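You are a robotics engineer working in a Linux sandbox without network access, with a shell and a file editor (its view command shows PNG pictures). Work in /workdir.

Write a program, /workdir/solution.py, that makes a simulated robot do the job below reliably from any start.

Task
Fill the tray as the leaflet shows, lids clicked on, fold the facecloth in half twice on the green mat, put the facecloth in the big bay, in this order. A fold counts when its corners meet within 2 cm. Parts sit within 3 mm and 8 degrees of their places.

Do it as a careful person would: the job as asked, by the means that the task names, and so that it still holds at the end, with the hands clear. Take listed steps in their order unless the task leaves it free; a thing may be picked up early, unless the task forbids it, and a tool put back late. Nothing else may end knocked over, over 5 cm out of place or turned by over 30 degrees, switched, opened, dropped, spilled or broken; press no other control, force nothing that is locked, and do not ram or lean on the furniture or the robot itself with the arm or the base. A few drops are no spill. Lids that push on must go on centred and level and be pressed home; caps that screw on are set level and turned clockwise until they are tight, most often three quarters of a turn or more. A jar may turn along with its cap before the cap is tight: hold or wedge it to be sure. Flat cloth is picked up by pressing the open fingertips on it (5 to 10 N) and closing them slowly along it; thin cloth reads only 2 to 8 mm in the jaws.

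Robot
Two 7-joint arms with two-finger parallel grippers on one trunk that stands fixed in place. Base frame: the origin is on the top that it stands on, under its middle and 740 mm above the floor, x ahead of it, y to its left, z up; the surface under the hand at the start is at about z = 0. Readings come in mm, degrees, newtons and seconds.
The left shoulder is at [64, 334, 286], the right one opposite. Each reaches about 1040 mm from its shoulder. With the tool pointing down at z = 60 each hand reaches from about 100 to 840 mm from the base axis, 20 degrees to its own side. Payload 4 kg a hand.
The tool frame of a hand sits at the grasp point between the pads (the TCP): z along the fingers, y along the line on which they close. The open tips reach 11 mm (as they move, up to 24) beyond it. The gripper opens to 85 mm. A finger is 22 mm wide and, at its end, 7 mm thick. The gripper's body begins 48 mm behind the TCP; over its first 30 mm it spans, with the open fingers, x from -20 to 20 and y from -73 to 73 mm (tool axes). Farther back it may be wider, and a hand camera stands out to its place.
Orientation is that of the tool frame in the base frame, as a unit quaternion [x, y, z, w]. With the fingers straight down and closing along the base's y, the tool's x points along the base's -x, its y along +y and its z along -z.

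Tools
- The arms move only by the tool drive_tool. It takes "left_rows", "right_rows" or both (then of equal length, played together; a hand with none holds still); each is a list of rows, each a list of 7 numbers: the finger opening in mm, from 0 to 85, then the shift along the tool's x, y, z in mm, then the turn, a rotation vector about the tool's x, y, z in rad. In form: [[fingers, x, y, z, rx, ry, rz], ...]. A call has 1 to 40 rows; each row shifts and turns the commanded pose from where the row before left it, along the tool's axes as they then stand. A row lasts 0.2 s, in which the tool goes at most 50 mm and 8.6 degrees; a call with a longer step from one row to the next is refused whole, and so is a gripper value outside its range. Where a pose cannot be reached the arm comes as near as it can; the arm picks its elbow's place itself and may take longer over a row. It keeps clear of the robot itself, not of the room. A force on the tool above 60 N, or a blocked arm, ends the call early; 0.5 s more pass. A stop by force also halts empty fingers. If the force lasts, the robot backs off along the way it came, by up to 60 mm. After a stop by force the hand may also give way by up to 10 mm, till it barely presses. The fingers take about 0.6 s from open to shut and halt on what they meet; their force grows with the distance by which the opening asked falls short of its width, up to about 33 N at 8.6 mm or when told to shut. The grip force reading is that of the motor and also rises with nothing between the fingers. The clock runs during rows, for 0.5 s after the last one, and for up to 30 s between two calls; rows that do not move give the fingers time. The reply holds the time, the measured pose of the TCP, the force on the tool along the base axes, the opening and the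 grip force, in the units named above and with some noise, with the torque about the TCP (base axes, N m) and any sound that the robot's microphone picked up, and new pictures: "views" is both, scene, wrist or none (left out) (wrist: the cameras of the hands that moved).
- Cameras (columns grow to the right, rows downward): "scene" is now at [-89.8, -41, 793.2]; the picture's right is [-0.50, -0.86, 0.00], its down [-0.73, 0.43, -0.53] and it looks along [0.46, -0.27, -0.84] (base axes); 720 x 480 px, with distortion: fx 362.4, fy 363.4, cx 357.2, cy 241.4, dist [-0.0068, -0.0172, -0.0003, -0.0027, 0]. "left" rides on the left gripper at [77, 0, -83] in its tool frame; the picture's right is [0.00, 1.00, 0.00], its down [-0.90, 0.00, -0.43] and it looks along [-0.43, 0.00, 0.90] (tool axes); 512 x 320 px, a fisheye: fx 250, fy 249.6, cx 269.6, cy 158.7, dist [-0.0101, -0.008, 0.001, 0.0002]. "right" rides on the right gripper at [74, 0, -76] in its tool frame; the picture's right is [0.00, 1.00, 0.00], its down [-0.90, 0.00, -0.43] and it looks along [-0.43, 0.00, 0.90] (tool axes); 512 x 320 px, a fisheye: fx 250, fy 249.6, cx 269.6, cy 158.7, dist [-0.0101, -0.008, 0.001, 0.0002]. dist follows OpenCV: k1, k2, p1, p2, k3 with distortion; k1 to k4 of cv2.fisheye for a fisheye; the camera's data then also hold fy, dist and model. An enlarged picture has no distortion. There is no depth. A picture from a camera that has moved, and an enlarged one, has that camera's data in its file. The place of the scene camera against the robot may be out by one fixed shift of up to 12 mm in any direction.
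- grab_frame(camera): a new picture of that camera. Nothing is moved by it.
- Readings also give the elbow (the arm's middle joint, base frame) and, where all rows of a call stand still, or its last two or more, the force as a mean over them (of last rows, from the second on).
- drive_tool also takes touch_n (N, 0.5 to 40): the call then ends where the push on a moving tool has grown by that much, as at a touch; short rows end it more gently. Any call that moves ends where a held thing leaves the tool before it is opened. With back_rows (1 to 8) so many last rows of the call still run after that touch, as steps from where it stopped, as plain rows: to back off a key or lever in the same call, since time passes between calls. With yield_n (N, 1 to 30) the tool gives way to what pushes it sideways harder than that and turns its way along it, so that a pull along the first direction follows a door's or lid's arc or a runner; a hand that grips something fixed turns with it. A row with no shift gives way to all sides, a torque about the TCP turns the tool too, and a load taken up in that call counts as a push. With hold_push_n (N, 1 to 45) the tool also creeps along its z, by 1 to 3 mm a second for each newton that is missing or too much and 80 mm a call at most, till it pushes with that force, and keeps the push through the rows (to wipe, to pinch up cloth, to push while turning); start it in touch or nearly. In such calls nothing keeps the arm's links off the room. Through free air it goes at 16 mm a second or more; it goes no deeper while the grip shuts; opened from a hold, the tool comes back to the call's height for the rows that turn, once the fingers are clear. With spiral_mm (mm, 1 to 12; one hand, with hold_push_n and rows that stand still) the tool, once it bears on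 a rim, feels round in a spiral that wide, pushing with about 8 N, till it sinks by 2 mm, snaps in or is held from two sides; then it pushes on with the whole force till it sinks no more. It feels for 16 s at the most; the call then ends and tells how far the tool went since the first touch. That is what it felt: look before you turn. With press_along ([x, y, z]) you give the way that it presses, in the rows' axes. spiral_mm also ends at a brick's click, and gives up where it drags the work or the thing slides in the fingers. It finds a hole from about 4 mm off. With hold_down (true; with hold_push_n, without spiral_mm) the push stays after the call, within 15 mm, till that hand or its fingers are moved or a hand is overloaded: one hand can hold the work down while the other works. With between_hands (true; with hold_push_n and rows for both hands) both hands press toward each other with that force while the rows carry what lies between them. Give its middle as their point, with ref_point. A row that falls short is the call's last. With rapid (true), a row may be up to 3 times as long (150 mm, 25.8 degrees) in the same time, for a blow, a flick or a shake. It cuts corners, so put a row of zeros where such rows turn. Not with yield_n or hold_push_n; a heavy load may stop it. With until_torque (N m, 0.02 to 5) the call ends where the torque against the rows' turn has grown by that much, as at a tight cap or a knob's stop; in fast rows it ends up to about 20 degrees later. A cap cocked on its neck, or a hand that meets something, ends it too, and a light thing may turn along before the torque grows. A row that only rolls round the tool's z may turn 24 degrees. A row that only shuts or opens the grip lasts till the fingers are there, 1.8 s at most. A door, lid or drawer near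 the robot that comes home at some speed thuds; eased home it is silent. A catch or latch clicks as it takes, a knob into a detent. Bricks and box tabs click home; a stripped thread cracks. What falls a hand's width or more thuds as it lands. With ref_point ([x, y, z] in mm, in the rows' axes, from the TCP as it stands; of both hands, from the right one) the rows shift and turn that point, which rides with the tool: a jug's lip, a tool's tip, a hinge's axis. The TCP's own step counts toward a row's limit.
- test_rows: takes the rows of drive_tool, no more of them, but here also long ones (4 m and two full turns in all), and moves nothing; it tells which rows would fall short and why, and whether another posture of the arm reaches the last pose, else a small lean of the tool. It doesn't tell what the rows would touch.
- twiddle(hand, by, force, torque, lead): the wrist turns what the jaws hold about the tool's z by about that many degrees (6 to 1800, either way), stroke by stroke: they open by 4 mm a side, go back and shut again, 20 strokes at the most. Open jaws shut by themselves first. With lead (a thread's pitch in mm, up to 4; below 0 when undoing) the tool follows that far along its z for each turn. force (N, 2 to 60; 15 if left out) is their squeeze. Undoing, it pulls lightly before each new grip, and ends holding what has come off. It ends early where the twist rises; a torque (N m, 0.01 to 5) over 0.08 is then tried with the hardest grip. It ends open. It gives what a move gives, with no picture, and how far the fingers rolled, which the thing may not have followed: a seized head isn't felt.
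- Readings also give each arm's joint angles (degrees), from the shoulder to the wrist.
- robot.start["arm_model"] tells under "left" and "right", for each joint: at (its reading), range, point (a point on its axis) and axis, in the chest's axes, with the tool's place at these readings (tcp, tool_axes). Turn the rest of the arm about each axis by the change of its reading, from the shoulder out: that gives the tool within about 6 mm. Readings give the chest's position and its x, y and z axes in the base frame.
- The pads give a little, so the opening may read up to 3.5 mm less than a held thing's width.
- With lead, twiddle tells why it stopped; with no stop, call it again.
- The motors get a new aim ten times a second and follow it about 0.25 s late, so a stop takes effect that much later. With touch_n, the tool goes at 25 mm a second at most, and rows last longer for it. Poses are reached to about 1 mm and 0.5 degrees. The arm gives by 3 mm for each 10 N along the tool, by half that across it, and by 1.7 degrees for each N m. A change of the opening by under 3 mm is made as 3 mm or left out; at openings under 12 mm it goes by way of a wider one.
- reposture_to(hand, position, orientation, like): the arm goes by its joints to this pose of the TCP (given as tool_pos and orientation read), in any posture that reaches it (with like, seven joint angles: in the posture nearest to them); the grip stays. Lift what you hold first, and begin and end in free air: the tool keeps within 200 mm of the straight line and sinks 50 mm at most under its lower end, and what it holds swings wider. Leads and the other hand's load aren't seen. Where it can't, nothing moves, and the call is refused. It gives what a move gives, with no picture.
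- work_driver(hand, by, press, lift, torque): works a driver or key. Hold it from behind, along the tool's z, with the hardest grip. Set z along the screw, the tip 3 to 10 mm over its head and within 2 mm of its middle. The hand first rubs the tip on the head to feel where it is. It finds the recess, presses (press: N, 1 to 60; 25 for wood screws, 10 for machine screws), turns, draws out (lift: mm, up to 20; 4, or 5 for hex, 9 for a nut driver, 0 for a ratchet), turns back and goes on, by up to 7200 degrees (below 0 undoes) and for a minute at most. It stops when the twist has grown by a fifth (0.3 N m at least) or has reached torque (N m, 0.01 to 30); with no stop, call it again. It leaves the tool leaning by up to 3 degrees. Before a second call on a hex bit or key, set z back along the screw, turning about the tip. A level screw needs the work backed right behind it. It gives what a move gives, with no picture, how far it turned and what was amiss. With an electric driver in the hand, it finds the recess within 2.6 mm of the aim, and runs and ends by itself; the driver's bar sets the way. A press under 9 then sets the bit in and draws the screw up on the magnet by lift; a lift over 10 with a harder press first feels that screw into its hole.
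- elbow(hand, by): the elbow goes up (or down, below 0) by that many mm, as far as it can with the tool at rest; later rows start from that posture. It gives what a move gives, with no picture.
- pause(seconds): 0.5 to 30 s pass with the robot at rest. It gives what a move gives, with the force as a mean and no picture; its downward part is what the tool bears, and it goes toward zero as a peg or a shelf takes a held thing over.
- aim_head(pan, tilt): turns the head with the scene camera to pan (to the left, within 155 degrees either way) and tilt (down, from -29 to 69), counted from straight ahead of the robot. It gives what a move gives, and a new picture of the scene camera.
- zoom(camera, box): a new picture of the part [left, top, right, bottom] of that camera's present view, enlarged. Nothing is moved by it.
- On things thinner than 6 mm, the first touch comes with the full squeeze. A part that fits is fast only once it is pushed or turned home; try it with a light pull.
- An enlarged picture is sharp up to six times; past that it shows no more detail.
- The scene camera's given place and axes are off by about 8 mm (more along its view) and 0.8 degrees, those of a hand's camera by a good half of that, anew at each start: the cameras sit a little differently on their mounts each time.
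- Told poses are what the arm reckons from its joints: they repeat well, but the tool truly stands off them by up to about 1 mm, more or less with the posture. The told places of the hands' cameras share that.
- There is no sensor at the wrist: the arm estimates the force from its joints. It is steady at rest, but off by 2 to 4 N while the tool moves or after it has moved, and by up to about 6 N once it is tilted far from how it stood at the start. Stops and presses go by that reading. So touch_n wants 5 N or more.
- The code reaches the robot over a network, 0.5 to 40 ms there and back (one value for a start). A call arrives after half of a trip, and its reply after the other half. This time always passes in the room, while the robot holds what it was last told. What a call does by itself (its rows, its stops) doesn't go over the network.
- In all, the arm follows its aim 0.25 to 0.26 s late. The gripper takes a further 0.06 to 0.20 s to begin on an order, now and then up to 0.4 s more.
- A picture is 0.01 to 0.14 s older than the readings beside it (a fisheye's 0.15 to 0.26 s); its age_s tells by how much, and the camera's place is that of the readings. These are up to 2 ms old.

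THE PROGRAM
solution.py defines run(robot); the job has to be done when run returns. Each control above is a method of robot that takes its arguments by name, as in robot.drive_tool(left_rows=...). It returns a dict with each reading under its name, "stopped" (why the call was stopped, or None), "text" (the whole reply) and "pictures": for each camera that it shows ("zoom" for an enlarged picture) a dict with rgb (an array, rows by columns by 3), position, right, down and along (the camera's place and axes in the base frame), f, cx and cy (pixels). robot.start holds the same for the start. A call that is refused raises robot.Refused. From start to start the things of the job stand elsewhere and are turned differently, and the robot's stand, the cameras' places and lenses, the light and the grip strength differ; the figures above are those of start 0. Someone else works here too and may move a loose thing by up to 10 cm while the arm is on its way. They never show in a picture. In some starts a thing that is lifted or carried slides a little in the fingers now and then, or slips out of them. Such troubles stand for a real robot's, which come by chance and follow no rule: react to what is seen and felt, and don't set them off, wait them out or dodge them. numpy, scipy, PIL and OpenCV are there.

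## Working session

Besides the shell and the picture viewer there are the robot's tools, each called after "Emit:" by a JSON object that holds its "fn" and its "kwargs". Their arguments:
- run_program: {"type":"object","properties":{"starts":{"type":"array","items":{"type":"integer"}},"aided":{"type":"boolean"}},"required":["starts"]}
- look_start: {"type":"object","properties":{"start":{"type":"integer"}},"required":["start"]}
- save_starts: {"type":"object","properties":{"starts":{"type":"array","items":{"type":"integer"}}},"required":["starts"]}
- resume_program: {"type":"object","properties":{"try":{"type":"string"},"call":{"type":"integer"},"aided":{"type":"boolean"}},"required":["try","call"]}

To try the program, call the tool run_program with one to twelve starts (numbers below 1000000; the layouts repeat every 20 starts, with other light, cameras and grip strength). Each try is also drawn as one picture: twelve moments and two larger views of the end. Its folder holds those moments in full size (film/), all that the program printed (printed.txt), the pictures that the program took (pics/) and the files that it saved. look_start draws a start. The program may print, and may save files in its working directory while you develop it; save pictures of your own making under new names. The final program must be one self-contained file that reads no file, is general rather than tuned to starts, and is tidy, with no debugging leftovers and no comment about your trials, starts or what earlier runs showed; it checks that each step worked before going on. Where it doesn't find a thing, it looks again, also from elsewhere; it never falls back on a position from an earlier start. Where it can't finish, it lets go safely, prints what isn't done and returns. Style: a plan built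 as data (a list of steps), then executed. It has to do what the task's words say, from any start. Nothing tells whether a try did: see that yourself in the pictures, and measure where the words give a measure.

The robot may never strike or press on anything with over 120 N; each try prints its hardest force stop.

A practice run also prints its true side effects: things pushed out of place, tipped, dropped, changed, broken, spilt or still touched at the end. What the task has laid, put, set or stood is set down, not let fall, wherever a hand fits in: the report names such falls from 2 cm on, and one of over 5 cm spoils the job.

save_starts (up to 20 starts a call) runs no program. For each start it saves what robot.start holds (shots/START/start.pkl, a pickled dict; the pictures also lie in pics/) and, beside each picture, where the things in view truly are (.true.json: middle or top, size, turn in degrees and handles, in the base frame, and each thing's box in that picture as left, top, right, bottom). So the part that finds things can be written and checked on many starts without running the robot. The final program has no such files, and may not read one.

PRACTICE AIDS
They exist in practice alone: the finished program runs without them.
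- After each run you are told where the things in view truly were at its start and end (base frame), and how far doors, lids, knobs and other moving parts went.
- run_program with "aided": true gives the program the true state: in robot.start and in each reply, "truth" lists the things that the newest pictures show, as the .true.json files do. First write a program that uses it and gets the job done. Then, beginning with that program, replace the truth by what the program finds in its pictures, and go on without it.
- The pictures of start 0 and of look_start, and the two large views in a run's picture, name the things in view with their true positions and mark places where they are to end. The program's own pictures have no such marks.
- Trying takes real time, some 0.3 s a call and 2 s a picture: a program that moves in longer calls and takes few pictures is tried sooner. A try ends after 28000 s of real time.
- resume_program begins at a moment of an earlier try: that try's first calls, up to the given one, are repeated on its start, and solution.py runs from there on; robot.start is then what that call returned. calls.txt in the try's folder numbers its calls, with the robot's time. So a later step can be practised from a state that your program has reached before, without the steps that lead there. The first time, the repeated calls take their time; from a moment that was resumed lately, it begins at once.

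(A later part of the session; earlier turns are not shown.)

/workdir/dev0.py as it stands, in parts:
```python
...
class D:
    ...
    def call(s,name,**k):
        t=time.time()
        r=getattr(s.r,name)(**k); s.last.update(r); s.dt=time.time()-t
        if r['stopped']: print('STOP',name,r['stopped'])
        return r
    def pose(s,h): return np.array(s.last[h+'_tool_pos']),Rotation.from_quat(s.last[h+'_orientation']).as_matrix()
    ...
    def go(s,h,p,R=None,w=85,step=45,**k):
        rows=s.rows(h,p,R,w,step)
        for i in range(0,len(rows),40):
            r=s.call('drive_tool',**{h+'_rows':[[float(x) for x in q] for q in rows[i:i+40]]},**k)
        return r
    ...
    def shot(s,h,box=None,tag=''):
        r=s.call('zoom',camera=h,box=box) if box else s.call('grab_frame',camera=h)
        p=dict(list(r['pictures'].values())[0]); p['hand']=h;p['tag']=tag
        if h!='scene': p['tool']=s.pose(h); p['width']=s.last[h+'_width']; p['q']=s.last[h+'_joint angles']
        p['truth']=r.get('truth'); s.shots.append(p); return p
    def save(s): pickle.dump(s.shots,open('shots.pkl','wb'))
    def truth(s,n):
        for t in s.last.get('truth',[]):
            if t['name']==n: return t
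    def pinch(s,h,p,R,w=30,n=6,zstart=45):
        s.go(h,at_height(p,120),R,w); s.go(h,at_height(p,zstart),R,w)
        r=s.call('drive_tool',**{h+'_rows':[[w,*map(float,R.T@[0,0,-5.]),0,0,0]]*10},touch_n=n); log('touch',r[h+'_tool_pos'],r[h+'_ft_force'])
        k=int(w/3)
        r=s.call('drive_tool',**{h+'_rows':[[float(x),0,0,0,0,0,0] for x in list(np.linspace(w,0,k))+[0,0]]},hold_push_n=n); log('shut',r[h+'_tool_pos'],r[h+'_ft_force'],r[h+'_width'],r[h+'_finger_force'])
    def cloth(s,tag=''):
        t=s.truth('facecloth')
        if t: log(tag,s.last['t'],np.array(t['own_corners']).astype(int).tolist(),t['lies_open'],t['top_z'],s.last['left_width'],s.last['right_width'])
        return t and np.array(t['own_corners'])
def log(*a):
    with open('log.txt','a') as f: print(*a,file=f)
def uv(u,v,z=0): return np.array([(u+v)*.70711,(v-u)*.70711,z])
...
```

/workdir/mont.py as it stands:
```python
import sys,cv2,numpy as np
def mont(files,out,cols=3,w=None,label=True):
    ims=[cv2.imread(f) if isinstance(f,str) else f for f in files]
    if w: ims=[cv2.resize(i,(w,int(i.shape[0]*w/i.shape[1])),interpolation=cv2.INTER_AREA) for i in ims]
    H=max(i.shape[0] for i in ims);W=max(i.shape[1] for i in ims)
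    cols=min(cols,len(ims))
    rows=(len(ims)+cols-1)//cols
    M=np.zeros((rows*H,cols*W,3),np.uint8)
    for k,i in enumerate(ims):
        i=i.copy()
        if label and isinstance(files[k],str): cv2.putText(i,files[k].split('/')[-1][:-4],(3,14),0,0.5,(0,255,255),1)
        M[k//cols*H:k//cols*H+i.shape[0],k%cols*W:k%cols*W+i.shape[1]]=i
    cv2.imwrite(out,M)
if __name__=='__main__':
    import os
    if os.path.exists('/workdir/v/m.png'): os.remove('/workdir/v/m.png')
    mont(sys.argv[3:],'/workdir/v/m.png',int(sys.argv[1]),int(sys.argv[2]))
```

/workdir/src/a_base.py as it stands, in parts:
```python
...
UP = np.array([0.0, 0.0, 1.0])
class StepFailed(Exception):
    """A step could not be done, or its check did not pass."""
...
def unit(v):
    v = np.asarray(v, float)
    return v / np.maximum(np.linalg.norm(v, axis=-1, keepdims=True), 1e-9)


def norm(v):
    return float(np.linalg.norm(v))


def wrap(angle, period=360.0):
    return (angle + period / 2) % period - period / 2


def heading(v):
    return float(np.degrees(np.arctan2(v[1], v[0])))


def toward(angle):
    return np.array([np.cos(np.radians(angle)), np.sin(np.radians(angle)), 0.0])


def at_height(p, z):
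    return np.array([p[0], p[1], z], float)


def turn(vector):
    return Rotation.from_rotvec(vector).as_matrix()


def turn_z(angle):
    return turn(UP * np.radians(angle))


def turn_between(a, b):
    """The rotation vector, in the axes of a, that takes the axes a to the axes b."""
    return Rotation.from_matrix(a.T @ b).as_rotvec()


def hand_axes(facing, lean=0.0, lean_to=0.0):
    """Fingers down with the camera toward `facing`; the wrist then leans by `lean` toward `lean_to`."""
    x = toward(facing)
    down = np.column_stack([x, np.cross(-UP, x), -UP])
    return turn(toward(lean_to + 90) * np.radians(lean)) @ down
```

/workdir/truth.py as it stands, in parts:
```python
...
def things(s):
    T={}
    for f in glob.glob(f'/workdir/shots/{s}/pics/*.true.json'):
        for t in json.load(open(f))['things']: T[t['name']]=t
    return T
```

View /workdir/v/m.png

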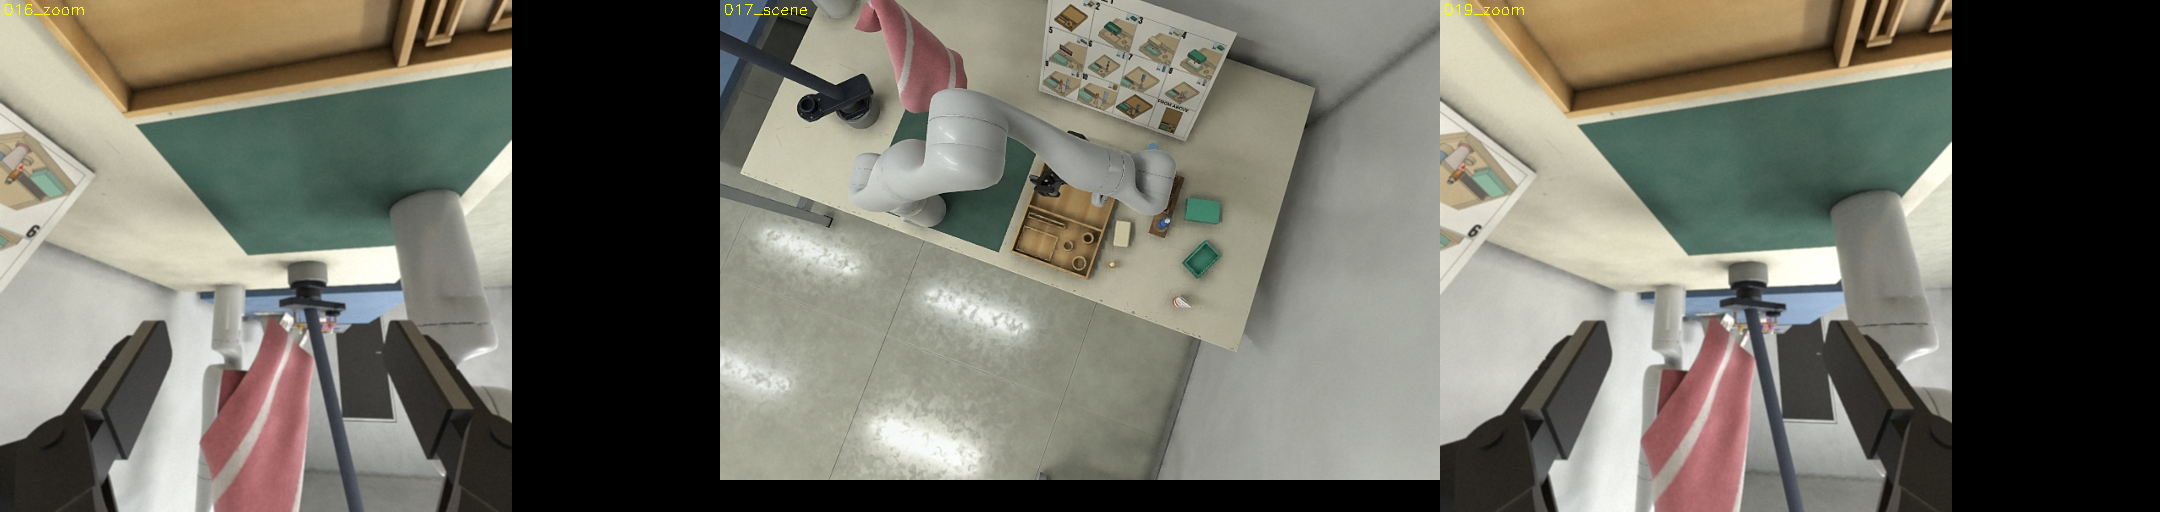

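View /workdir/runs/004_start12/film.png

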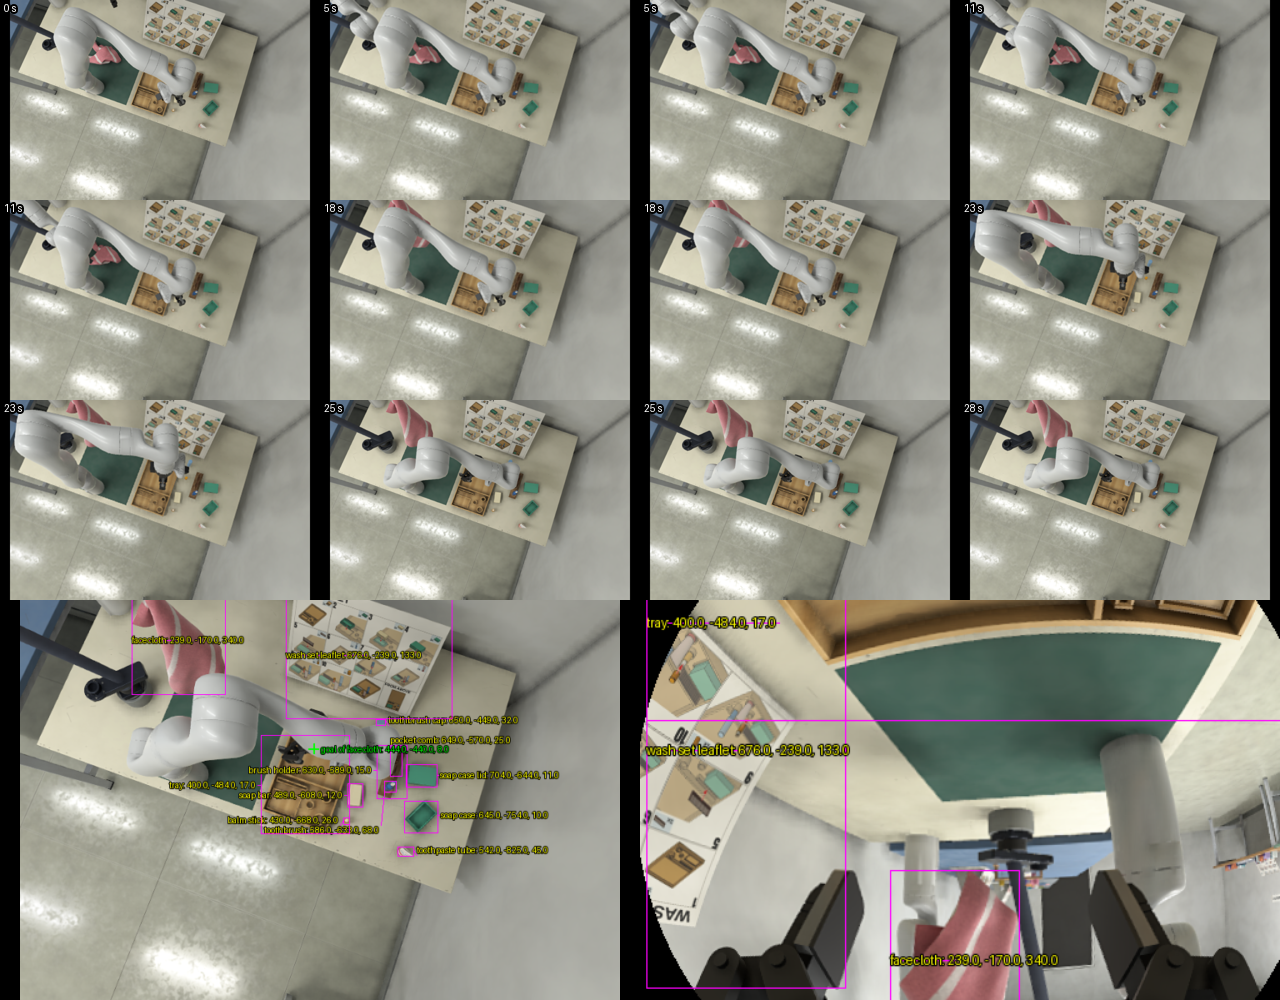

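```bash
cd /workdir; sed -i "s/if r\['stopped'\]: print('STOP',name,r\['stopped'\])/if r['stopped'] and 'as much as was asked' not in r['stopped']: log('STOP',name,r['stopped'])\n        for k in r:\n            if 'reach' in k or 'sound' in k: log(k,r[k])/" dev0.py
cat > dev/e3.py <<'E'
def run(robot):
    d=D(robot); t0=time.time()
    c=d.cloth('start'); m=np.array(d.truth('facecloth')['centre'])
    d.go('right',[430,-560,330],hand_axes(-100))
    d.go('right',[430,-520,330],hand_axes(-45))
    d.go('right',uv(640,-20,300),hand_axes(-50,50,-50))
    d.go('left',[330,-20,350],hand_axes(270))
    d.pinch('left',m,hand_axes(-20),zstart=50)
    for k in range(3):
        p=d.pose('left')[0]
        d.go('left',uv(350,20,470),None,0,30)
        d.go('left',uv(370,20,470),hand_axes(-45),0,30)
        d.call('pause',seconds=1)
        d.shot('right',[110,0,430,320]);d.cloth('hang')
        d.go('left',uv(450,-20,430),None,0,25)
        d.go('left',uv(40,130,35),None,0,25)
        d.go('left',uv(40,130,35),None,50,25)
        d.go('left',uv(40,130,150),None,50)
        d.go('left',uv(290,50,330),hand_axes(-45),85)
        d.shot('left',[140,0,400,260]); c=d.cloth('laid')
        if k==2: break
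        i=np.argmax(c@uv(1,0)); m=np.array(d.truth('facecloth')['centre'])
        a=unit(at_height(m-c[i],0))
        d.pinch('left',c[i]+a*22,hand_axes(heading(-a)),w=30,zstart=36)
    log(time.time()-t0,d.last['t']); d.save()
E
cat src/a_base.py dev0.py dev/e3.py > solution.py
```

```text
(no output)
```

Emit:
{"fn": "run_program", "kwargs": {"starts": [1,4,9,13], "aided": true}}

```text
start 1: the program ran to its end; ended at 82 s after 46 calls; force stops 0; side effects: none; picture: runs/005_start1/film.png
truly, at the start (base frame, mm): soap case middle [489.0, -744.0, 10.0], turned -19.0 degrees; soap bar middle [476.0, -626.0, 12.0], turned 48.0 degrees; pocket comb middle [714.0, -501.0, 25.0], turned 42.0 degrees; toothbrush middle [648.0, -560.0, 68.0], turned -48.0 degrees; toothpaste tube middle [535.0, -660.0, 45.0], turned 161.0 degrees; balm stick middle [566.0, -812.0, 26.0], turned -52.0 degrees; soap case lid middle [798.0, -573.0, 11.0], turned 29.0 degrees; toothbrush cap middle [395.0, -692.0, 32.0], turned 159.0 degrees; balm cap middle [631.0, -651.0, 11.0], turned 28.0 degrees; facecloth middle [143.0, -178.0, 21.0], its own corners [[129.0, -112.0, 22.0], [180.0, -174.0, 2.0], [165.0, -120.0, 3.0], [18.0, -249.0, 6.0]], 24% lying open; green mat top [173.0, -251.0, 0.0], turned -45.0 degrees; big bay top [444.0, -440.0, 8.0], turned -45.0 degrees; wash set leaflet middle [630.0, -140.0, 133.0], turned -40.0 degrees; tray middle [400.0, -484.0, 17.0], turned -45.0 degrees; brush holder middle [694.0, -519.0, 15.0], turned -48.0 degrees
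truly, at the end (base frame, mm): soap case middle [489.0, -744.0, 10.0], turned -19.0 degrees; soap bar middle [476.0, -626.0, 12.0], turned 48.0 degrees; pocket comb middle [714.0, -501.0, 25.0], turned 42.0 degrees; toothbrush middle [648.0, -560.0, 68.0], turned -48.0 degrees; toothpaste tube middle [535.0, -660.0, 45.0], turned 161.0 degrees; balm stick middle [566.0, -812.0, 26.0], turned -52.0 degrees; soap case lid middle [798.0, -573.0, 11.0], turned 29.0 degrees; toothbrush cap middle [395.0, -692.0, 32.0], turned 159.0 degrees; balm cap middle [631.0, -651.0, 11.0], turned 28.0 degrees; facecloth middle [189.0, -67.0, 16.0], its own corners [[68.0, 79.0, 20.0], [160.0, -174.0, 4.0], [301.0, -86.0, 7.0], [195.0, -147.0, 18.0]], 36% lying open; green mat top [173.0, -251.0, 0.0], turned -45.0 degrees; big bay top [444.0, -440.0, 8.0], turned -45.0 degrees; tray middle [400.0, -484.0, 17.0], turned -45.0 degrees; brush holder middle [694.0, -519.0, 15.0], turned -48.0 degrees; wash set leaflet middle [630.0, -140.0, 133.0], turned -40.0 degrees

start 4: the program ran to its end; ended at 92 s after 46 calls; force stops 0; side effects: face towel is still touched; picture: runs/005_start4/film.png
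truly, at the start (base frame, mm): soap case middle [652.0, -790.0, 10.0], turned -26.0 degrees; soap bar middle [477.0, -673.0, 12.0], turned -144.0 degrees; pocket comb middle [620.0, -631.0, 25.0], turned 41.0 degrees; toothbrush middle [552.0, -689.0, 68.0], turned -49.0 degrees; toothpaste tube middle [523.0, -575.0, 45.0], turned -4.0 degrees; balm stick middle [685.0, -554.0, 26.0], turned 51.0 degrees; soap case lid middle [619.0, -510.0, 11.0], turned 46.0 degrees; toothbrush cap middle [697.0, -640.0, 32.0], turned 169.0 degrees; balm cap middle [523.0, -820.0, 11.0], turned 55.0 degrees; facecloth middle [95.0, -212.0, 22.0], its own corners [[120.0, -147.0, 14.0], [130.0, -225.0, 3.0], [141.0, -170.0, 4.0], [-48.0, -223.0, 3.0]], 23% lying open; green mat top [173.0, -251.0, 0.0], turned -45.0 degrees; big bay top [444.0, -440.0, 8.0], turned -45.0 degrees; tray middle [400.0, -484.0, 17.0], turned -45.0 degrees; wash set leaflet middle [671.0, -256.0, 133.0], turned -50.0 degrees; brush holder middle [599.0, -648.0, 15.0], turned -49.0 degrees
truly, at the end (base frame, mm): soap case middle [652.0, -790.0, 10.0], turned -26.0 degrees; soap bar middle [477.0, -673.0, 12.0], turned -144.0 degrees; pocket comb middle [620.0, -631.0, 25.0], turned 41.0 degrees; toothbrush middle [552.0, -689.0, 68.0], turned -49.0 degrees; toothpaste tube middle [523.0, -575.0, 45.0], turned -4.0 degrees; balm stick middle [685.0, -554.0, 26.0], turned 51.0 degrees; soap case lid middle [619.0, -510.0, 11.0], turned 46.0 degrees; toothbrush cap middle [697.0, -640.0, 32.0], turned 169.0 degrees; balm cap middle [523.0, -820.0, 11.0], turned 55.0 degrees; facecloth middle [110.0, 21.0, 19.0], its own corners [[73.0, -6.0, 3.0], [200.0, -97.0, 19.0], [156.0, 110.0, 3.0], [88.0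, -61.0, 26.0]], 29% lying open; green mat top [173.0, -251.0, 0.0], turned -45.0 degrees; big bay top [444.0, -440.0, 8.0], turned -45.0 degrees; tray middle [400.0, -484.0, 17.0], turned -45.0 degrees; brush holder middle [599.0, -648.0, 15.0], turned -49.0 degrees; wash set leaflet middle [671.0, -256.0, 133.0], turned -50.0 degrees

start 9: the program ran to its end; ended at 82 s after 46 calls; force stops 0; side effects: none; picture: runs/005_start9/film.png
truly, at the start (base frame, mm): soap case middle [441.0, -678.0, 10.0], turned 62.0 degrees; soap bar middle [690.0, -456.0, 12.0], turned -48.0 degrees; pocket comb middle [652.0, -585.0, 25.0], turned 45.0 degrees; toothbrush middle [589.0, -648.0, 68.0], turned -45.0 degrees; toothpaste tube middle [540.0, -842.0, 45.0], turned 11.0 degrees; balm stick middle [297.0, -676.0, 26.0], turned -77.0 degrees; soap case lid middle [728.0, -666.0, 11.0], turned 73.0 degrees; toothbrush cap middle [556.0, -549.0, 32.0], turned -74.0 degrees; balm cap middle [528.0, -581.0, 11.0], turned 147.0 degrees; facecloth middle [137.0, -183.0, 23.0], its own corners [[159.0, -119.0, 21.0], [173.0, -197.0, 3.0], [193.0, -131.0, 3.0], [11.0, -203.0, 4.0]], 22% lying open; green mat top [173.0, -251.0, 0.0], turned -45.0 degrees; big bay top [444.0, -440.0, 8.0], turned -45.0 degrees; wash set leaflet middle [521.0, -166.0, 133.0], turned -53.0 degrees; tray middle [400.0, -484.0, 17.0], turned -45.0 degrees
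truly, at the end (base frame, mm): soap case middle [441.0, -678.0, 10.0], turned 62.0 degrees; soap bar middle [690.0, -456.0, 12.0], turned -48.0 degrees; pocket comb middle [652.0, -585.0, 25.0], turned 45.0 degrees; toothbrush middle [589.0, -648.0, 68.0], turned -45.0 degrees; toothpaste tube middle [540.0, -842.0, 45.0], turned 11.0 degrees; balm stick middle [297.0, -676.0, 26.0], turned -77.0 degrees; soap case lid middle [728.0, -666.0, 11.0], turned 73.0 degrees; toothbrush cap middle [556.0, -549.0, 32.0], turned -74.0 degrees; balm cap middle [528.0, -581.0, 11.0], turned 147.0 degrees; facecloth middle [174.0, -28.0, 12.0], its own corners [[171.0, 6.0, 19.0], [207.0, -75.0, 3.0], [257.0, -108.0, 3.0], [107.0, -54.0, 24.0]], 39% lying open; green mat top [173.0, -251.0, 0.0], turned -45.0 degrees; big bay top [444.0, -440.0, 8.0], turned -45.0 degrees; tray middle [400.0, -484.0, 17.0], turned -45.0 degrees; wash set leaflet middle [521.0, -166.0, 133.0], turned -53.0 degrees; brush holder middle [633.0, -605.0, 15.0], turned -45.0 degrees

start 13: the program ran to its end; ended at 91 s after 46 calls; force stops 0; side effects: none; picture: runs/005_start13/film.png
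truly, at the start (base frame, mm): soap case middle [467.0, -686.0, 10.0], turned 18.0 degrees; soap bar middle [573.0, -604.0, 12.0], turned -143.0 degrees; pocket comb middle [667.0, -604.0, 25.0], turned 46.0 degrees; toothbrush middle [605.0, -668.0, 68.0], turned -44.0 degrees; toothpaste tube middle [609.0, -745.0, 45.0], turned -151.0 degrees; balm stick middle [497.0, -582.0, 26.0], turned 7.0 degrees; soap case lid middle [627.0, -514.0, 11.0], turned -105.0 degrees; toothbrush cap middle [541.0, -861.0, 32.0], turned 18.0 degrees; balm cap middle [520.0, -761.0, 11.0], turned -77.0 degrees; facecloth middle [117.0, -166.0, 23.0], its own corners [[134.0, -100.0, 19.0], [152.0, -177.0, 2.0], [210.0, -166.0, 14.0], [-24.0, -177.0, 5.0]], 23% lying open; green mat top [173.0, -251.0, 0.0], turned -45.0 degrees; big bay top [444.0, -440.0, 8.0], turned -45.0 degrees; tray middle [400.0, -484.0, 17.0], turned -45.0 degrees; wash set leaflet middle [625.0, -194.0, 133.0], turned -37.0 degrees; brush holder middle [648.0, -624.0, 15.0], turned -44.0 degrees
truly, at the end (base frame, mm): soap case middle [467.0, -686.0, 10.0], turned 18.0 degrees; soap bar middle [573.0, -604.0, 12.0], turned -143.0 degrees; pocket comb middle [667.0, -604.0, 25.0], turned 46.0 degrees; toothbrush middle [605.0, -668.0, 68.0], turned -44.0 degrees; toothpaste tube middle [609.0, -745.0, 45.0], turned -151.0 degrees; balm stick middle [497.0, -582.0, 26.0], turned 7.0 degrees; soap case lid middle [627.0, -514.0, 11.0], turned -105.0 degrees; toothbrush cap middle [541.0, -861.0, 32.0], turned 18.0 degrees; balm cap middle [520.0, -761.0, 11.0], turned -77.0 degrees; facecloth middle [154.0, -44.0, 13.0], its own corners [[204.0, -126.0, 11.0], [26.0, 78.0, 25.0], [211.0, -125.0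, 34.0], [215.0, -186.0, 4.0]], 41% lying open; green mat top [173.0, -251.0, 0.0], turned -45.0 degrees; big bay top [444.0, -440.0, 8.0], turned -45.0 degrees; tray middle [400.0, -484.0, 17.0], turned -45.0 degrees; brush holder middle [648.0, -624.0, 15.0], turned -44.0 degrees; wash set leaflet middle [625.0, -194.0, 133.0], turned -37.0 degrees
```

```bash
cd /workdir; cat runs/005_start1/log.txt; tail -qn3 runs/005*/log.txt; python3 mont.py 6 330 runs/005*/pics/*zoom.png
```

```text
start 0.0 [[129, -112, 22], [180, -174, 2], [165, -120, 3], [18, -249, 6]] 0.24 52.0 85.1 85.1
right hand out of reach, approached as far as the arm can row 7 (row 7: joint 6 at its end (1 is at the shoulder); short by 9.0 mm and 7.0 degrees)
touch [143.1, -177.8, 46.0] [-0.3, 1.0, 4.6]
shut [142.8, -178.8, 44.0] [-0.8, -0.5, 6.1] 5.6 37.6
left hand out of reach, approached as far as the arm can row 14 (row 14: joint 6 at its end (1 is at the shoulder); short by 20.0 mm and 2.0 degrees)
left hand out of reach, approached as far as the arm can row 1 (row 1: joint 6 at its end (1 is at the shoulder); short by 14.0 mm and 5.0 degrees)
hang 24.4 [[173, -211, 272], [333, -234, 191], [254, -181, 332], [219, -223, 247]] 0.14 406.0 5.1 85.1
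left hand out of reach, approached as far as the arm can row 1 (row 1: joint 6 at its end (1 is at the shoulder); short by 22.0 mm and 0.0 degrees)
laid 34.6 [[71, 0, 3], [275, -81, 3], [116, 32, 3], [134, -60, 10]] 0.33 59.0 85.1 85.1
touch [258.0, -68.6, 28.4] [-1.0, 1.1, 2.9]
shut [258.2, -68.6, 28.4] [-1.3, 1.0, 6.2] 5.1 30.9
left hand out of reach, approached as far as the arm can row 15 (row 15: joint 6 at its end (1 is at the shoulder); short by 25.0 mm and 0.0 degrees)
left hand out of reach, approached as far as the arm can row 1 (row 1: joint 6 at its end (1 is at the shoulder); short by 20.0 mm and 3.0 degrees)
hang 48.9 [[291, -230, 159], [272, -222, 392], [233, -209, 146], [225, -147, 22]] 0.16 402.0 5.1 85.1
left hand out of reach, approached as far as the arm can row 1 (row 1: joint 6 at its end (1 is at the shoulder); short by 18.0 mm and 0.0 degrees)
laid 58.6 [[157, -158, 18], [70, 100, 33], [222, -125, 9], [211, -148, 3]] 0.41 45.0 85.1 85.1
touch [201.9, -128.2, 33.2] [-1.0, 0.1, 4.1]
shut [203.8, -127.5, 35.4] [0.3, 1.2, 6.5] 2.9 37.4
left hand out of reach, approached as far as the arm can row 15 (row 15: joint 6 at its end (1 is at the shoulder); short by 19.0 mm and 2.0 degrees)
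left hand out of reach, approached as far as the arm can row 1 (row 1: joint 6 at its end (1 is at the shoulder); short by 18.0 mm and 6.0 degrees)
hang 72.0 [[245, -257, 397], [213, -272, 123], [322, -178, 82], [231, -253, 164]] 0.17 406.0 2.9 85.1
left hand out of reach, approached as far as the arm can row 1 (row 1: joint 6 at its end (1 is at the shoulder); short by 22.0 mm and 0.0 degrees)
laid 82.2 [[68, 79, 20], [160, -174, 4], [301, -86, 7], [195, -147, 18]] 0.36 46.0 85.1 85.1
255.27563667297363 82.2
left hand out of reach, approached as far as the arm can row 1 (row 1: joint 6 at its end (1 is at the shoulder); short by 22.0 mm and 0.0 degrees)
laid 82.2 [[68, 79, 20], [160, -174, 4], [301, -86, 7], [195, -147, 18]] 0.36 46.0 85.1 85.1
255.27563667297363 82.2
left hand out of reach, approached as far as the arm can row 1 (row 1: joint 6 at its end (1 is at the shoulder); short by 23.0 mm and 0.0 degrees)
laid 91.0 [[204, -126, 11], [26, 78, 25], [211, -125, 34], [215, -186, 4]] 0.41 52.0 84.9 85.2
259.20846915245056 91.0
left hand out of reach, approached as far as the arm can row 1 (row 1: joint 6 at its end (1 is at the shoulder); short by 22.0 mm and 0.0 degrees)
laid 92.3 [[73, -6, 3], [200, -97, 19], [156, 110, 3], [88, -61, 26]] 0.29 59.0 84.7 85.0
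257.132937669754 92.3
left hand out of reach, approached as far as the arm can row 1 (row 1: joint 6 at its end (1 is at the shoulder); short by 22.0 mm and 0.0 degrees)
laid 82.2 [[171, 6, 19], [207, -75, 3], [257, -108, 3], [107, -54, 24]] 0.39 36.0 85.0 85.0
253.45420026779175 82.2
```

View /workdir/v/m.png

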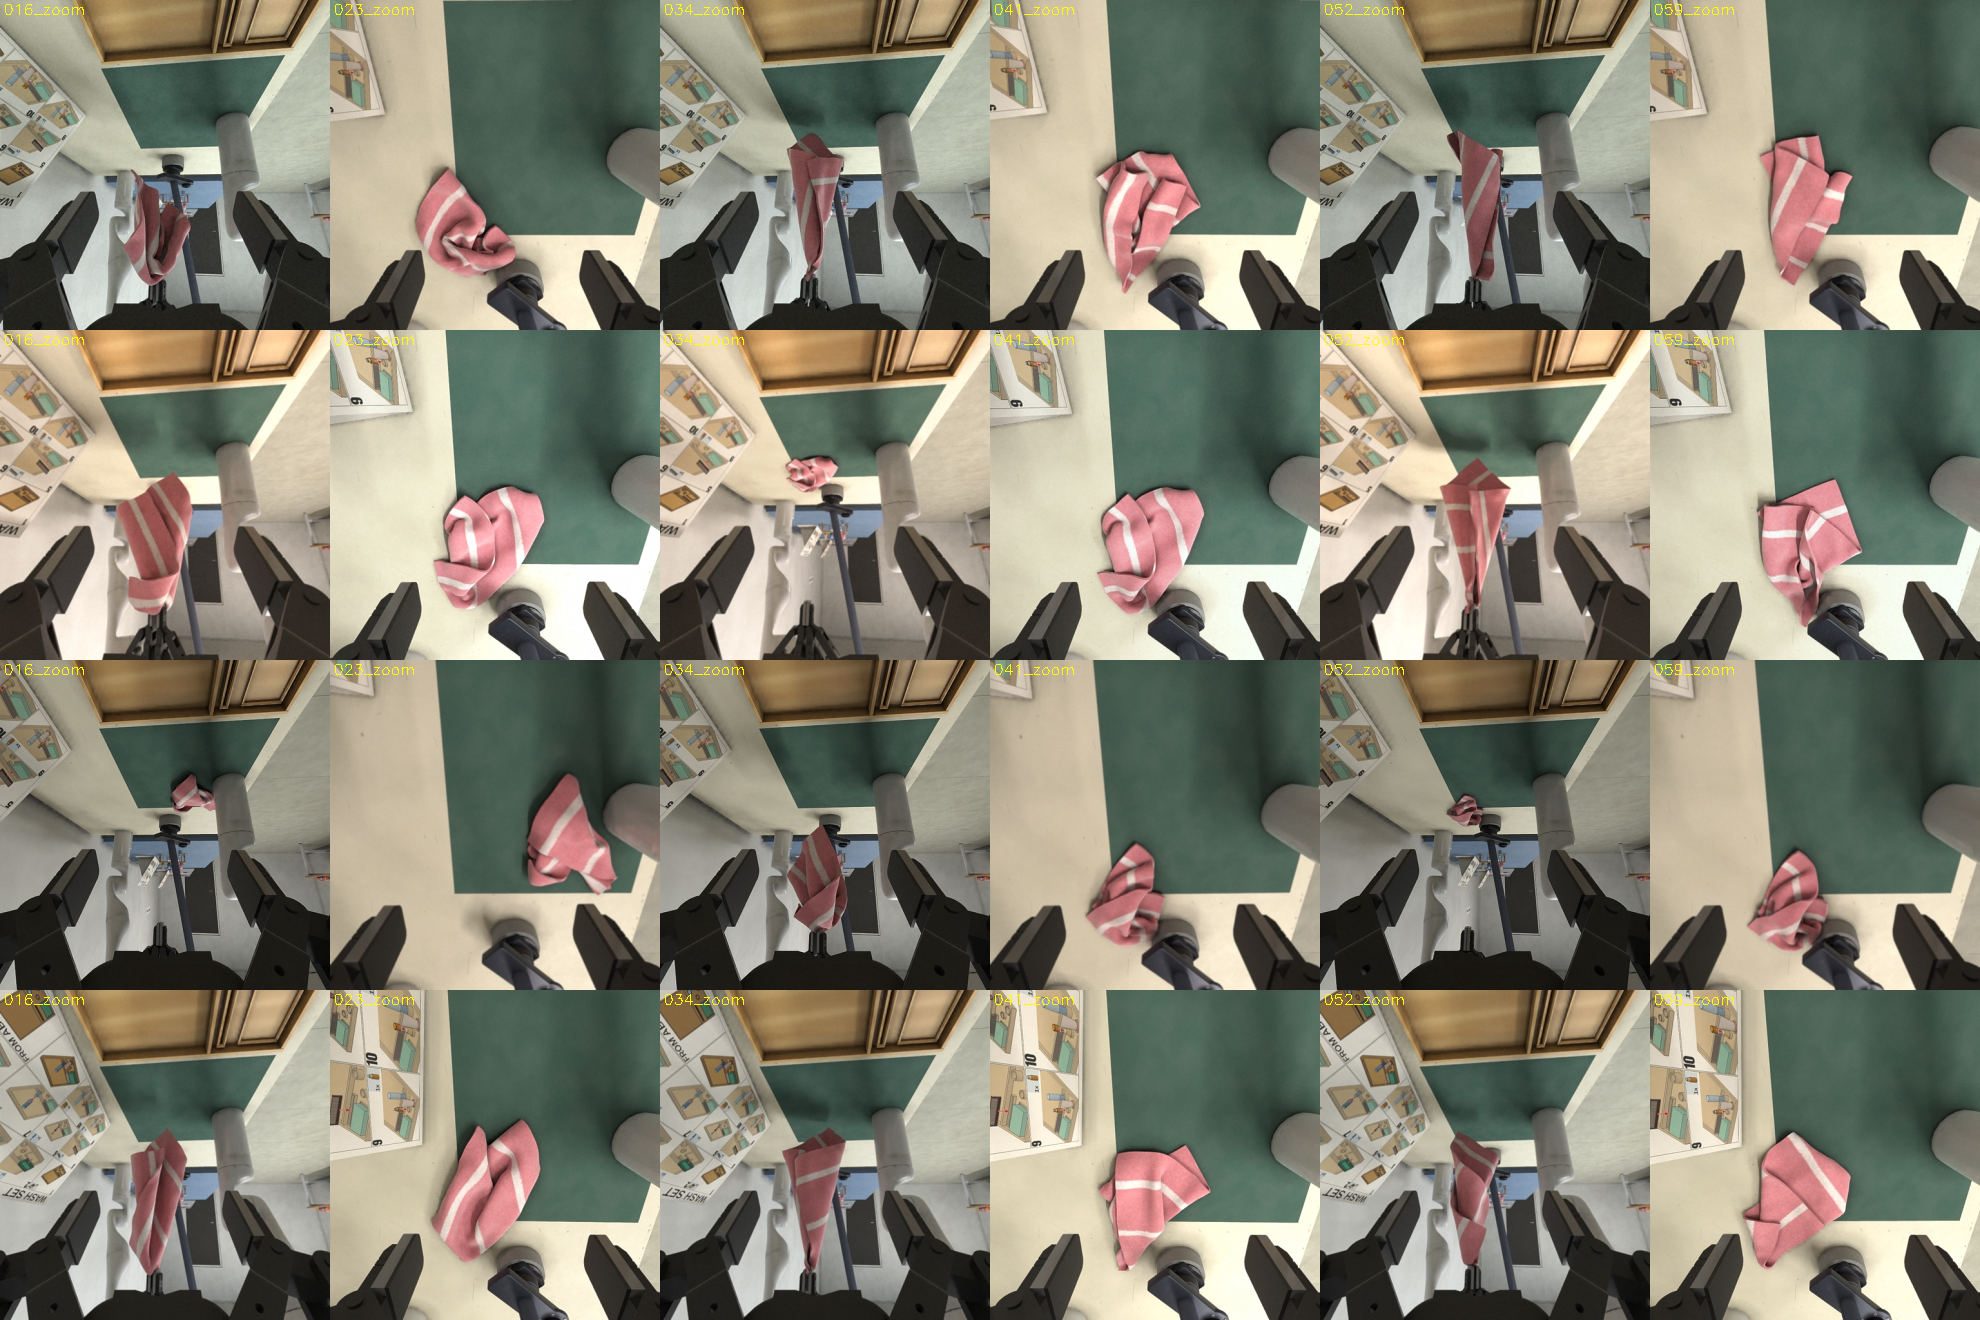

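```bash
cd /workdir; grep -h -E "touch|shut" runs/005_start{4,13}/log.txt
cat > src/b_robot.py <<'E'


# ---------------------------------------------------------------- pictures

class View:
    """An undistorted picture of a hand's camera. Its pose follows that camera's mount correction."""

    def __init__(self, picture, hand):
        self.rgb = np.asarray(picture["rgb"], np.uint8)
        self.f = float(picture["f"])
        self.middle = np.array([picture["cx"], picture["cy"]], float)
        self.told_eye = np.array(picture["position"], float)
        self.told_axes = camera_axes(picture)
        self.mount = hand.mount
        self.tool = Pose(hand.pose.at, self.told_axes @ hand.camera.axes.T)
        self.opening = hand.width

    @property
    def eye(self):
        return self.told_eye + self.told_axes @ self.mount[:3]

    @property
    def axes(self):
        return self.told_axes @ turn(np.radians(self.mount[3:]))

    def project(self, points):
        local = (np.asarray(points, float) - self.eye) @ self.axes
        return local[..., :2] / np.maximum(local[..., 2:], 1e-3) * self.f + self.middle

    def rays(self, pixels):
        flat = (np.asarray(pixels, float) - self.middle) / self.f
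        return unit(np.concatenate([flat, np.ones_like(flat[..., :1])], -1) @ self.axes.T)

    def on_level(self, pixels, z):
        rays, eye = self.rays(pixels), self.eye
        return eye + rays * (z - eye[2]) / np.minimum(rays[..., 2:], -1e-3)

    def frames(self, pixels, border=2):
        size = np.array(self.rgb.shape[1::-1])
        return np.all((pixels >= border) & (pixels <= size - 1 - border), -1)


def camera_axes(picture):
    return Rotation.from_matrix(np.column_stack([picture[k] for k in ("right", "down", "along")])).as_matrix()


def sample(image, pixels):
    """Bilinear values of an image at an array of (column, row) pixels."""
    flat = np.clip(pixels, -1e4, 1e4).astype(np.float32).reshape(-1, 2)
    grid = np.concatenate([flat, np.zeros((1024 - len(flat) % 1024, 2), np.float32)]).reshape(-1, 1024, 2)
    values = cv2.remap(image, grid, None, cv2.INTER_LINEAR, borderMode=cv2.BORDER_REPLICATE)
    return values.reshape((-1,) + image.shape[2:])[:len(flat)].reshape(pixels.shape[:-1] + image.shape[2:])


# ---------------------------------------------------------------- the robot

UPPER_ARM, FOREARM, WRIST_TO_TCP = 421.0, 314.0, 309.5
ROW_TIME = 0.2
FAST, STEADY, SLOW = 230.0, 130.0, 50.0


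def tip_reach(opening):
    """How far the fingertips stand beyond the TCP at this opening."""
    return float(np.interp(opening, [0, 20, 40, 60, 85], [24.0, 23.5, 21.7, 18.2, 11.0]))


class Hand:
    def __init__(self, rig, side):
        self.rig, self.side = rig, side
        start = rig.robot.start
        points = np.array(start["arm_model"][side]["point"]) + start["chest position"]
        self.shoulder = at_height(points[0], points[1][2])
        self.lens = start["pictures"][side]
        self.camera = self.pose.inverse @ Pose(self.lens["position"], camera_axes(self.lens))
        self.mount = np.zeros(6)
        self.fingers = 85.0

    def reading(self, name):
        return np.array(self.rig.readings[f"{self.side}_{name}"], float)

    @property
    def pose(self):
        return Pose(self.reading("tool_pos"), Rotation.from_quat(self.reading("orientation")).as_matrix())

    @property
    def width(self):
        return float(self.reading("width"))

    @property
    def force(self):
        return self.reading("ft_force")

    def outward(self, point):
        return heading(np.asarray(point) - self.shoulder)

    def roll(self, pose):
        """How far the camera is turned from facing away from the shoulder; the wrist ends near 175."""
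        return wrap(split_axes(pose.axes)[0] - self.outward(pose @ [0, 0, -WRIST_TO_TCP]))

    def slack(self, pose):
        """The least room, in mm or degrees, that the joints have at this pose with the elbow up."""
        span = pose @ [0, 0, -WRIST_TO_TCP] - self.shoulder
        length = norm(span)
        stretch = min(UPPER_ARM + FOREARM - 6 - length, length - 262)
        if stretch < 0:
            return stretch
        along = span / length
        share = (length ** 2 + UPPER_ARM ** 2 - FOREARM ** 2) / (2 * length)
        elbow = along * share + unit(UP - along * along[2]) * np.sqrt(UPPER_ARM ** 2 - share ** 2)
        bend = np.degrees(np.arccos(np.clip(unit(span - elbow) @ pose.axes[:, 2], -1, 1)))
        return min(stretch, 114 - bend, bend - 12, 150 - abs(self.roll(pose)))

    def leaned(self, point, facing, room=8):
        """The most upright pose at this point that the arm reaches with some room."""
        poses = [Pose(point, hand_axes(facing, sign * lean, self.outward(point)))
                 for lean in range(0, 61, 3) for sign in (-1, 1)]
        return next((p for p in poses if self.slack(p) >= room), None) or max(poses, key=self.slack)

    def between(self, start, goal):
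        """The straight way between two poses as a function of the share gone, and its turn in degrees."""
        (facing, lean), (goal_facing, goal_lean) = split_axes(start.axes), split_axes(goal.axes)
        rolled = self.roll(goal) - self.roll(start)
        swing = rolled + wrap(goal_facing - facing - rolled)

        def pose_at(share):
            return Pose(start.at + (goal.at - start.at) * share,
                        turn(lean + (goal_lean - lean) * share) @ hand_axes(facing + swing * share))
        return pose_at, abs(swing) * 0.3 + np.hypot(swing * 0.7, np.degrees(norm(goal_lean - lean)))

    def move(self, *poses, speed=FAST, fingers=None, rest=0, **options):
        if fingers is not None:
            self.fingers = float(np.clip(fingers, 0, 85))
        return self.rig.move({self: poses}, speed, rest, **options)

    def shift(self, by, **options):
        return self.move(self.pose.shifted(by), **options)

    def settle_at(self, pose, within=0.35):
        """Goes to a pose nearby and takes out what is left of the error."""
        for _ in range(3):
            if norm(self.pose.at - pose.at) < within and self.pose.angle_to(pose) < 0.4:
                break
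            self.move(pose, speed=SLOW, rest=1)

    def set_fingers(self, opening, rows=1, rest=1, **options):
        steps = list(np.linspace(min(self.width, 85), opening, rows + 1)[1:]) + [opening] * rest
        self.fingers = float(opening)
        return self.rig.drive({self: [[w, 0, 0, 0, 0, 0, 0] for w in np.clip(steps, 0, 85)]}, **options)

    def stay(self, rows, **options):
        return self.rig.drive({self: [[self.fingers, 0, 0, 0, 0, 0, 0]] * rows}, **options)

    def look(self, point=None, radius=None):
        """An enlarged picture around a point, or a wide one of all that lies before the fingers."""
        height, width = self.lens["rgb"].shape[:2]
        middle, half = np.array([self.lens["cx"], 140.0]), 140.0
        if point is not None:
            local = (self.pose @ self.camera).inverse @ point - self.mount[:3]
            off_axis = np.arctan2(norm(local[:2]), local[2])
            middle = unit(local[:2]) * off_axis * self.lens["f"] + [self.lens["cx"], self.lens["cy"]]
            half = float(np.clip(self.lens["f"] * np.arctan2(radius, norm(local)), 36, 150))
        middle = np.clip(middle, half, [width - half, height - half])
        box = [int(round(v)) for v in (*(middle - half), *(middle + half))]
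        return View(self.rig.call("zoom", camera=self.side, box=box)["pictures"]["zoom"], self)


class Rig:
    """The robot with its latest readings."""

    def __init__(self, robot):
        self.robot = robot
        self.readings = dict(robot.start)
        self.left, self.right = Hand(self, "left"), Hand(self, "right")

    def call(self, name, **arguments):
        try:
            reply = getattr(self.robot, name)(**arguments)
        except self.robot.Refused as refusal:
            raise StepFailed(f"the robot refused {name}: {refusal}") from None
        self.readings.update(reply)
        return reply

    def drive(self, rows, **options):
        """Plays rows for one hand or both; returns the reply of the last call made."""
        for first in range(0, len(next(iter(rows.values()))), 40):
            lists = {f"{hand.side}_rows": np.array(r[first:first + 40], float).tolist() for hand, r in rows.items()}
            reply = self.call("drive_tool", **lists, **options)
            if reply["stopped"]:
                break
        return reply

    def move(self, paths, speed=FAST, rest=0, **options):
        """Takes each hand through its poses, all in step, easing in and out."""
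        last = {hand: hand.pose for hand in paths}
        rows = {hand: [] for hand in paths}
        legs = list(zip(*paths.values()))
        for number, goals in enumerate(legs):
            ways = {hand: hand.between(last[hand], goal) for hand, goal in zip(paths, goals)}
            count = max(max(norm(way(1).at - way(0).at) / (speed * ROW_TIME), angle / np.clip(speed / 20, 3, 7.5))
                        for way, angle in ways.values())
            steps = [1.0] * max(1, int(np.ceil(count)))
            if speed > SLOW and count > 0.6:
                steps = [0.45] * (number == 0) + steps + [0.6, 0.25] * (number == len(legs) - 1)
            for share in np.cumsum(steps) / sum(steps):
                for hand, (way, _) in ways.items():
                    pose = way(share)
                    rows[hand].append([hand.fingers, *(last[hand].inverse @ pose.at),
                                       *turn_between(last[hand].axes, pose.axes)])
                    last[hand] = pose
        for hand in paths:
            rows[hand] += [[hand.fingers, 0, 0, 0, 0, 0, 0]] * rest
        return self.drive(rows, **options)
E
cat >> src/a_base.py <<'E'


def split_axes(axes):
    """A hand's axes as its facing and its lean (a rotation vector)."""
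    axis = np.cross(-UP, axes[:, 2])
    lean = unit(axis) * np.arctan2(norm(axis), -axes[2, 2])
    return heading(turn(-lean) @ axes[:, 0]), lean


class Pose:
    """A place with axes. `pose @ x` takes points or another pose from its frame to the outer one."""

    def __init__(self, at=(0, 0, 0), axes=None):
        self.at = np.array(at, float)
        self.axes = np.eye(3) if axes is None else axes

    def __matmul__(self, other):
        if isinstance(other, Pose):
            return Pose(self @ other.at, self.axes @ other.axes)
        return np.asarray(other, float) @ self.axes.T + self.at

    @property
    def inverse(self):
        return Pose(-self.at @ self.axes, self.axes.T)

    @property
    def yaw(self):
        return heading(self.axes[:, 0])

    @property
    def tilt(self):
        return float(np.degrees(np.arccos(np.clip(self.axes[2, 2], -1, 1))))

    def shifted(self, by):
        return Pose(self.at + by, self.axes)

    def raised(self, by):
        return self.shifted(UP * by)

    def angle_to(self, other):
        return float(np.degrees(norm(turn_between(self.axes, other.axes))))


def standing(x, y, z=0.0, yaw=0.0):
    return Pose((x, y, z), turn_z(yaw))
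E
cat > dev/common.py <<'E'

# ---- dev only
import pickle,time,traceback
np.set_printoptions(precision=1,suppress=True,linewidth=200)
def log(*a):
    with open('log.txt','a') as f: print(*[round(x,2) if isinstance(x,float) else x for x in a],file=f)
def uv(u,v,z=0): return np.array([(u+v)*.70711,(v-u)*.70711,z])
def touv(p): p=np.asarray(p,float); return np.stack([(p[...,0]-p[...,1])*.70711,(p[...,0]+p[...,1])*.70711,p[...,2]],-1)
NCALL=[0]; T0=time.time()
_call=Rig.call
def _dcall(self,name,**a):
    NCALL[0]+=1
    r=_call(self,name,**a)
    if r['stopped'] and 'as much as was asked' not in r['stopped']: log('  STOP',NCALL[0],r['stopped'])
    for k in r:
        if k not in ('stopped','text','t','truth','pictures','chest position','chest axes','head pan, tilt') and not k.startswith(('left_','right_')) and 'joints allow' not in k and name!='test_rows': log('  #',NCALL[0],k,':',r[k])
    return r
Rig.call=_dcall
_look=Hand.look
def _dlook(self,*a,**k):
    v=_look(self,*a,**k); v.n=NCALL[0]
    with open('views.pkl','ab') as f:
        pickle.dump(dict(n=v.n,side=self.side,f=v.f,middle=v.middle,told_eye=v.told_eye,told_axes=v.told_axes,mount=v.mount.copy(),tool=(v.tool.at,v.tool.axes),opening=v.opening,truth=self.rig.readings.get('truth'),args=a,tag=TAG[0]),f)
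    return v
Hand.look=_dlook
TAG=['']
def truth(rig,n):
    for t in rig.readings.get('truth') or []:
        if t['name']==n: return t
def tcloth(rig,tag=''):
    t=truth(rig,'facecloth')
    if t: log('  cloth',tag,NCALL[0],rig.readings['t'],touv(t['own_corners']).round().astype(int).tolist(),t['lies_open'],t['top_z'],'w',rig.left.width,rig.right.width)
    return t and np.array(t['own_corners'])
import os
START=int(os.getcwd().split('start')[-1].split('_')[0]) if 'start' in os.getcwd() else -1
E
cat > build.py <<'E'
import sys,glob,re
src=''.join(open(f).read() for f in sorted(glob.glob('/workdir/src/*.py')))
open('/workdir/lib.py','w').write(src+'\ndef log(*a): print(*a)\n')
if len(sys.argv)>1:
    src+=open('/workdir/dev/common.py').read()+''.join(open(f).read() for f in sys.argv[1:])
else:
    src=''.join(l for l in src.splitlines(True) if not re.match(r'\s*log\(',l))
open('/workdir/solution.py','w').write(src)
compile(src,'solution.py','exec')
E
cat > dev/e4.py <<'E'
def run(robot):
    rig=Rig(robot); h=rig.right
    for p,f in (((400,-520,300),-30),((450,-720,270),-45),((600,-560,270),-25),((620,-720,250),-35)):
        h.move(h.leaned(p,f),rest=1); TAG[0]='survey'; h.look()
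    c=np.array([330,-554,15.])
    for f,z in ((-40,170),(60,170),(60,110),(-40,100),(-130,110),(-175,170)):
        h.move(Pose(c+UP*z,hand_axes(f)),rest=2); TAG[0]='tray'; h.look(c,115); log(f,z,h.reading('joint angles'))
    h.move(Pose(c+UP*230,hand_axes(-45)))
    for n in ['soap case','soap bar','soap case lid','pocket comb','toothbrush','toothbrush cap','toothpaste tube','balm stick','balm cap']:
        t=[t for t in TR if t['name']==n][0] if (TR:=ALL(rig)) else None
        p=np.array(t['centre']); TAG[0]=n
        for df in (-70,60):
            f=h.outward(p)+df
            pose=h.leaned(at_height(p,180)+toward(f)*60,f)
            h.move(pose,rest=2); h.look(p,max(t['size'])*.65+5); log(n,h.slack(pose),h.pose.at-pose.at,h.reading('joint angles'))
    h.move(h.leaned((450,-650,280),-40))
    h=rig.left; TAG[0]='left'
    for p,f in ((uv(300,50,330),-45),(uv(380,0,250),-130),(uv(380,0,250),30),(uv(250,100,330),30)):
        h.move(h.leaned(p,f),rest=2); h.look(); log(h.reading('joint angles'))
    log(time.time()-T0,rig.readings['t'])
def ALL(rig):
    import sys; sys.path.insert(0,'/workdir'); import truth as T
    return list(T.things(START%20).values())
E
python3 build.py dev/e4.py
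```

```text
touch [95.2, -212.2, 46.9] [-1.9, -1.0, 3.3]
shut [94.8, -212.8, 42.3] [-2.7, -1.1, 6.3] 0.0 3.3
touch [114.6, -221.5, 44.2] [-1.3, -0.1, 7.5]
shut [113.6, -221.9, 46.0] [-2.0, -0.4, 5.2] 7.7 22.4
touch [198.5, -87.0, 27.4] [-0.1, 0.2, 3.8]
shut [198.6, -87.2, 27.6] [-2.3, -0.3, 6.3] 0.0 19.8
touch [118.0, -167.1, 47.1] [-2.3, 0.8, 5.2]
shut [116.7, -167.5, 46.0] [-2.2, -2.1, 5.3] 8.1 24.9
touch [240.3, -95.3, 29.4] [-0.4, -0.1, 0.8]
shut [240.1, -96.7, 29.1] [-1.7, 0.0, 6.0] 4.7 4.8
touch [238.1, -100.8, 28.5] [0.8, 0.8, 3.3]
shut [238.8, -100.6, 28.9] [-0.5, 1.6, 6.0] 4.0 20.9
```

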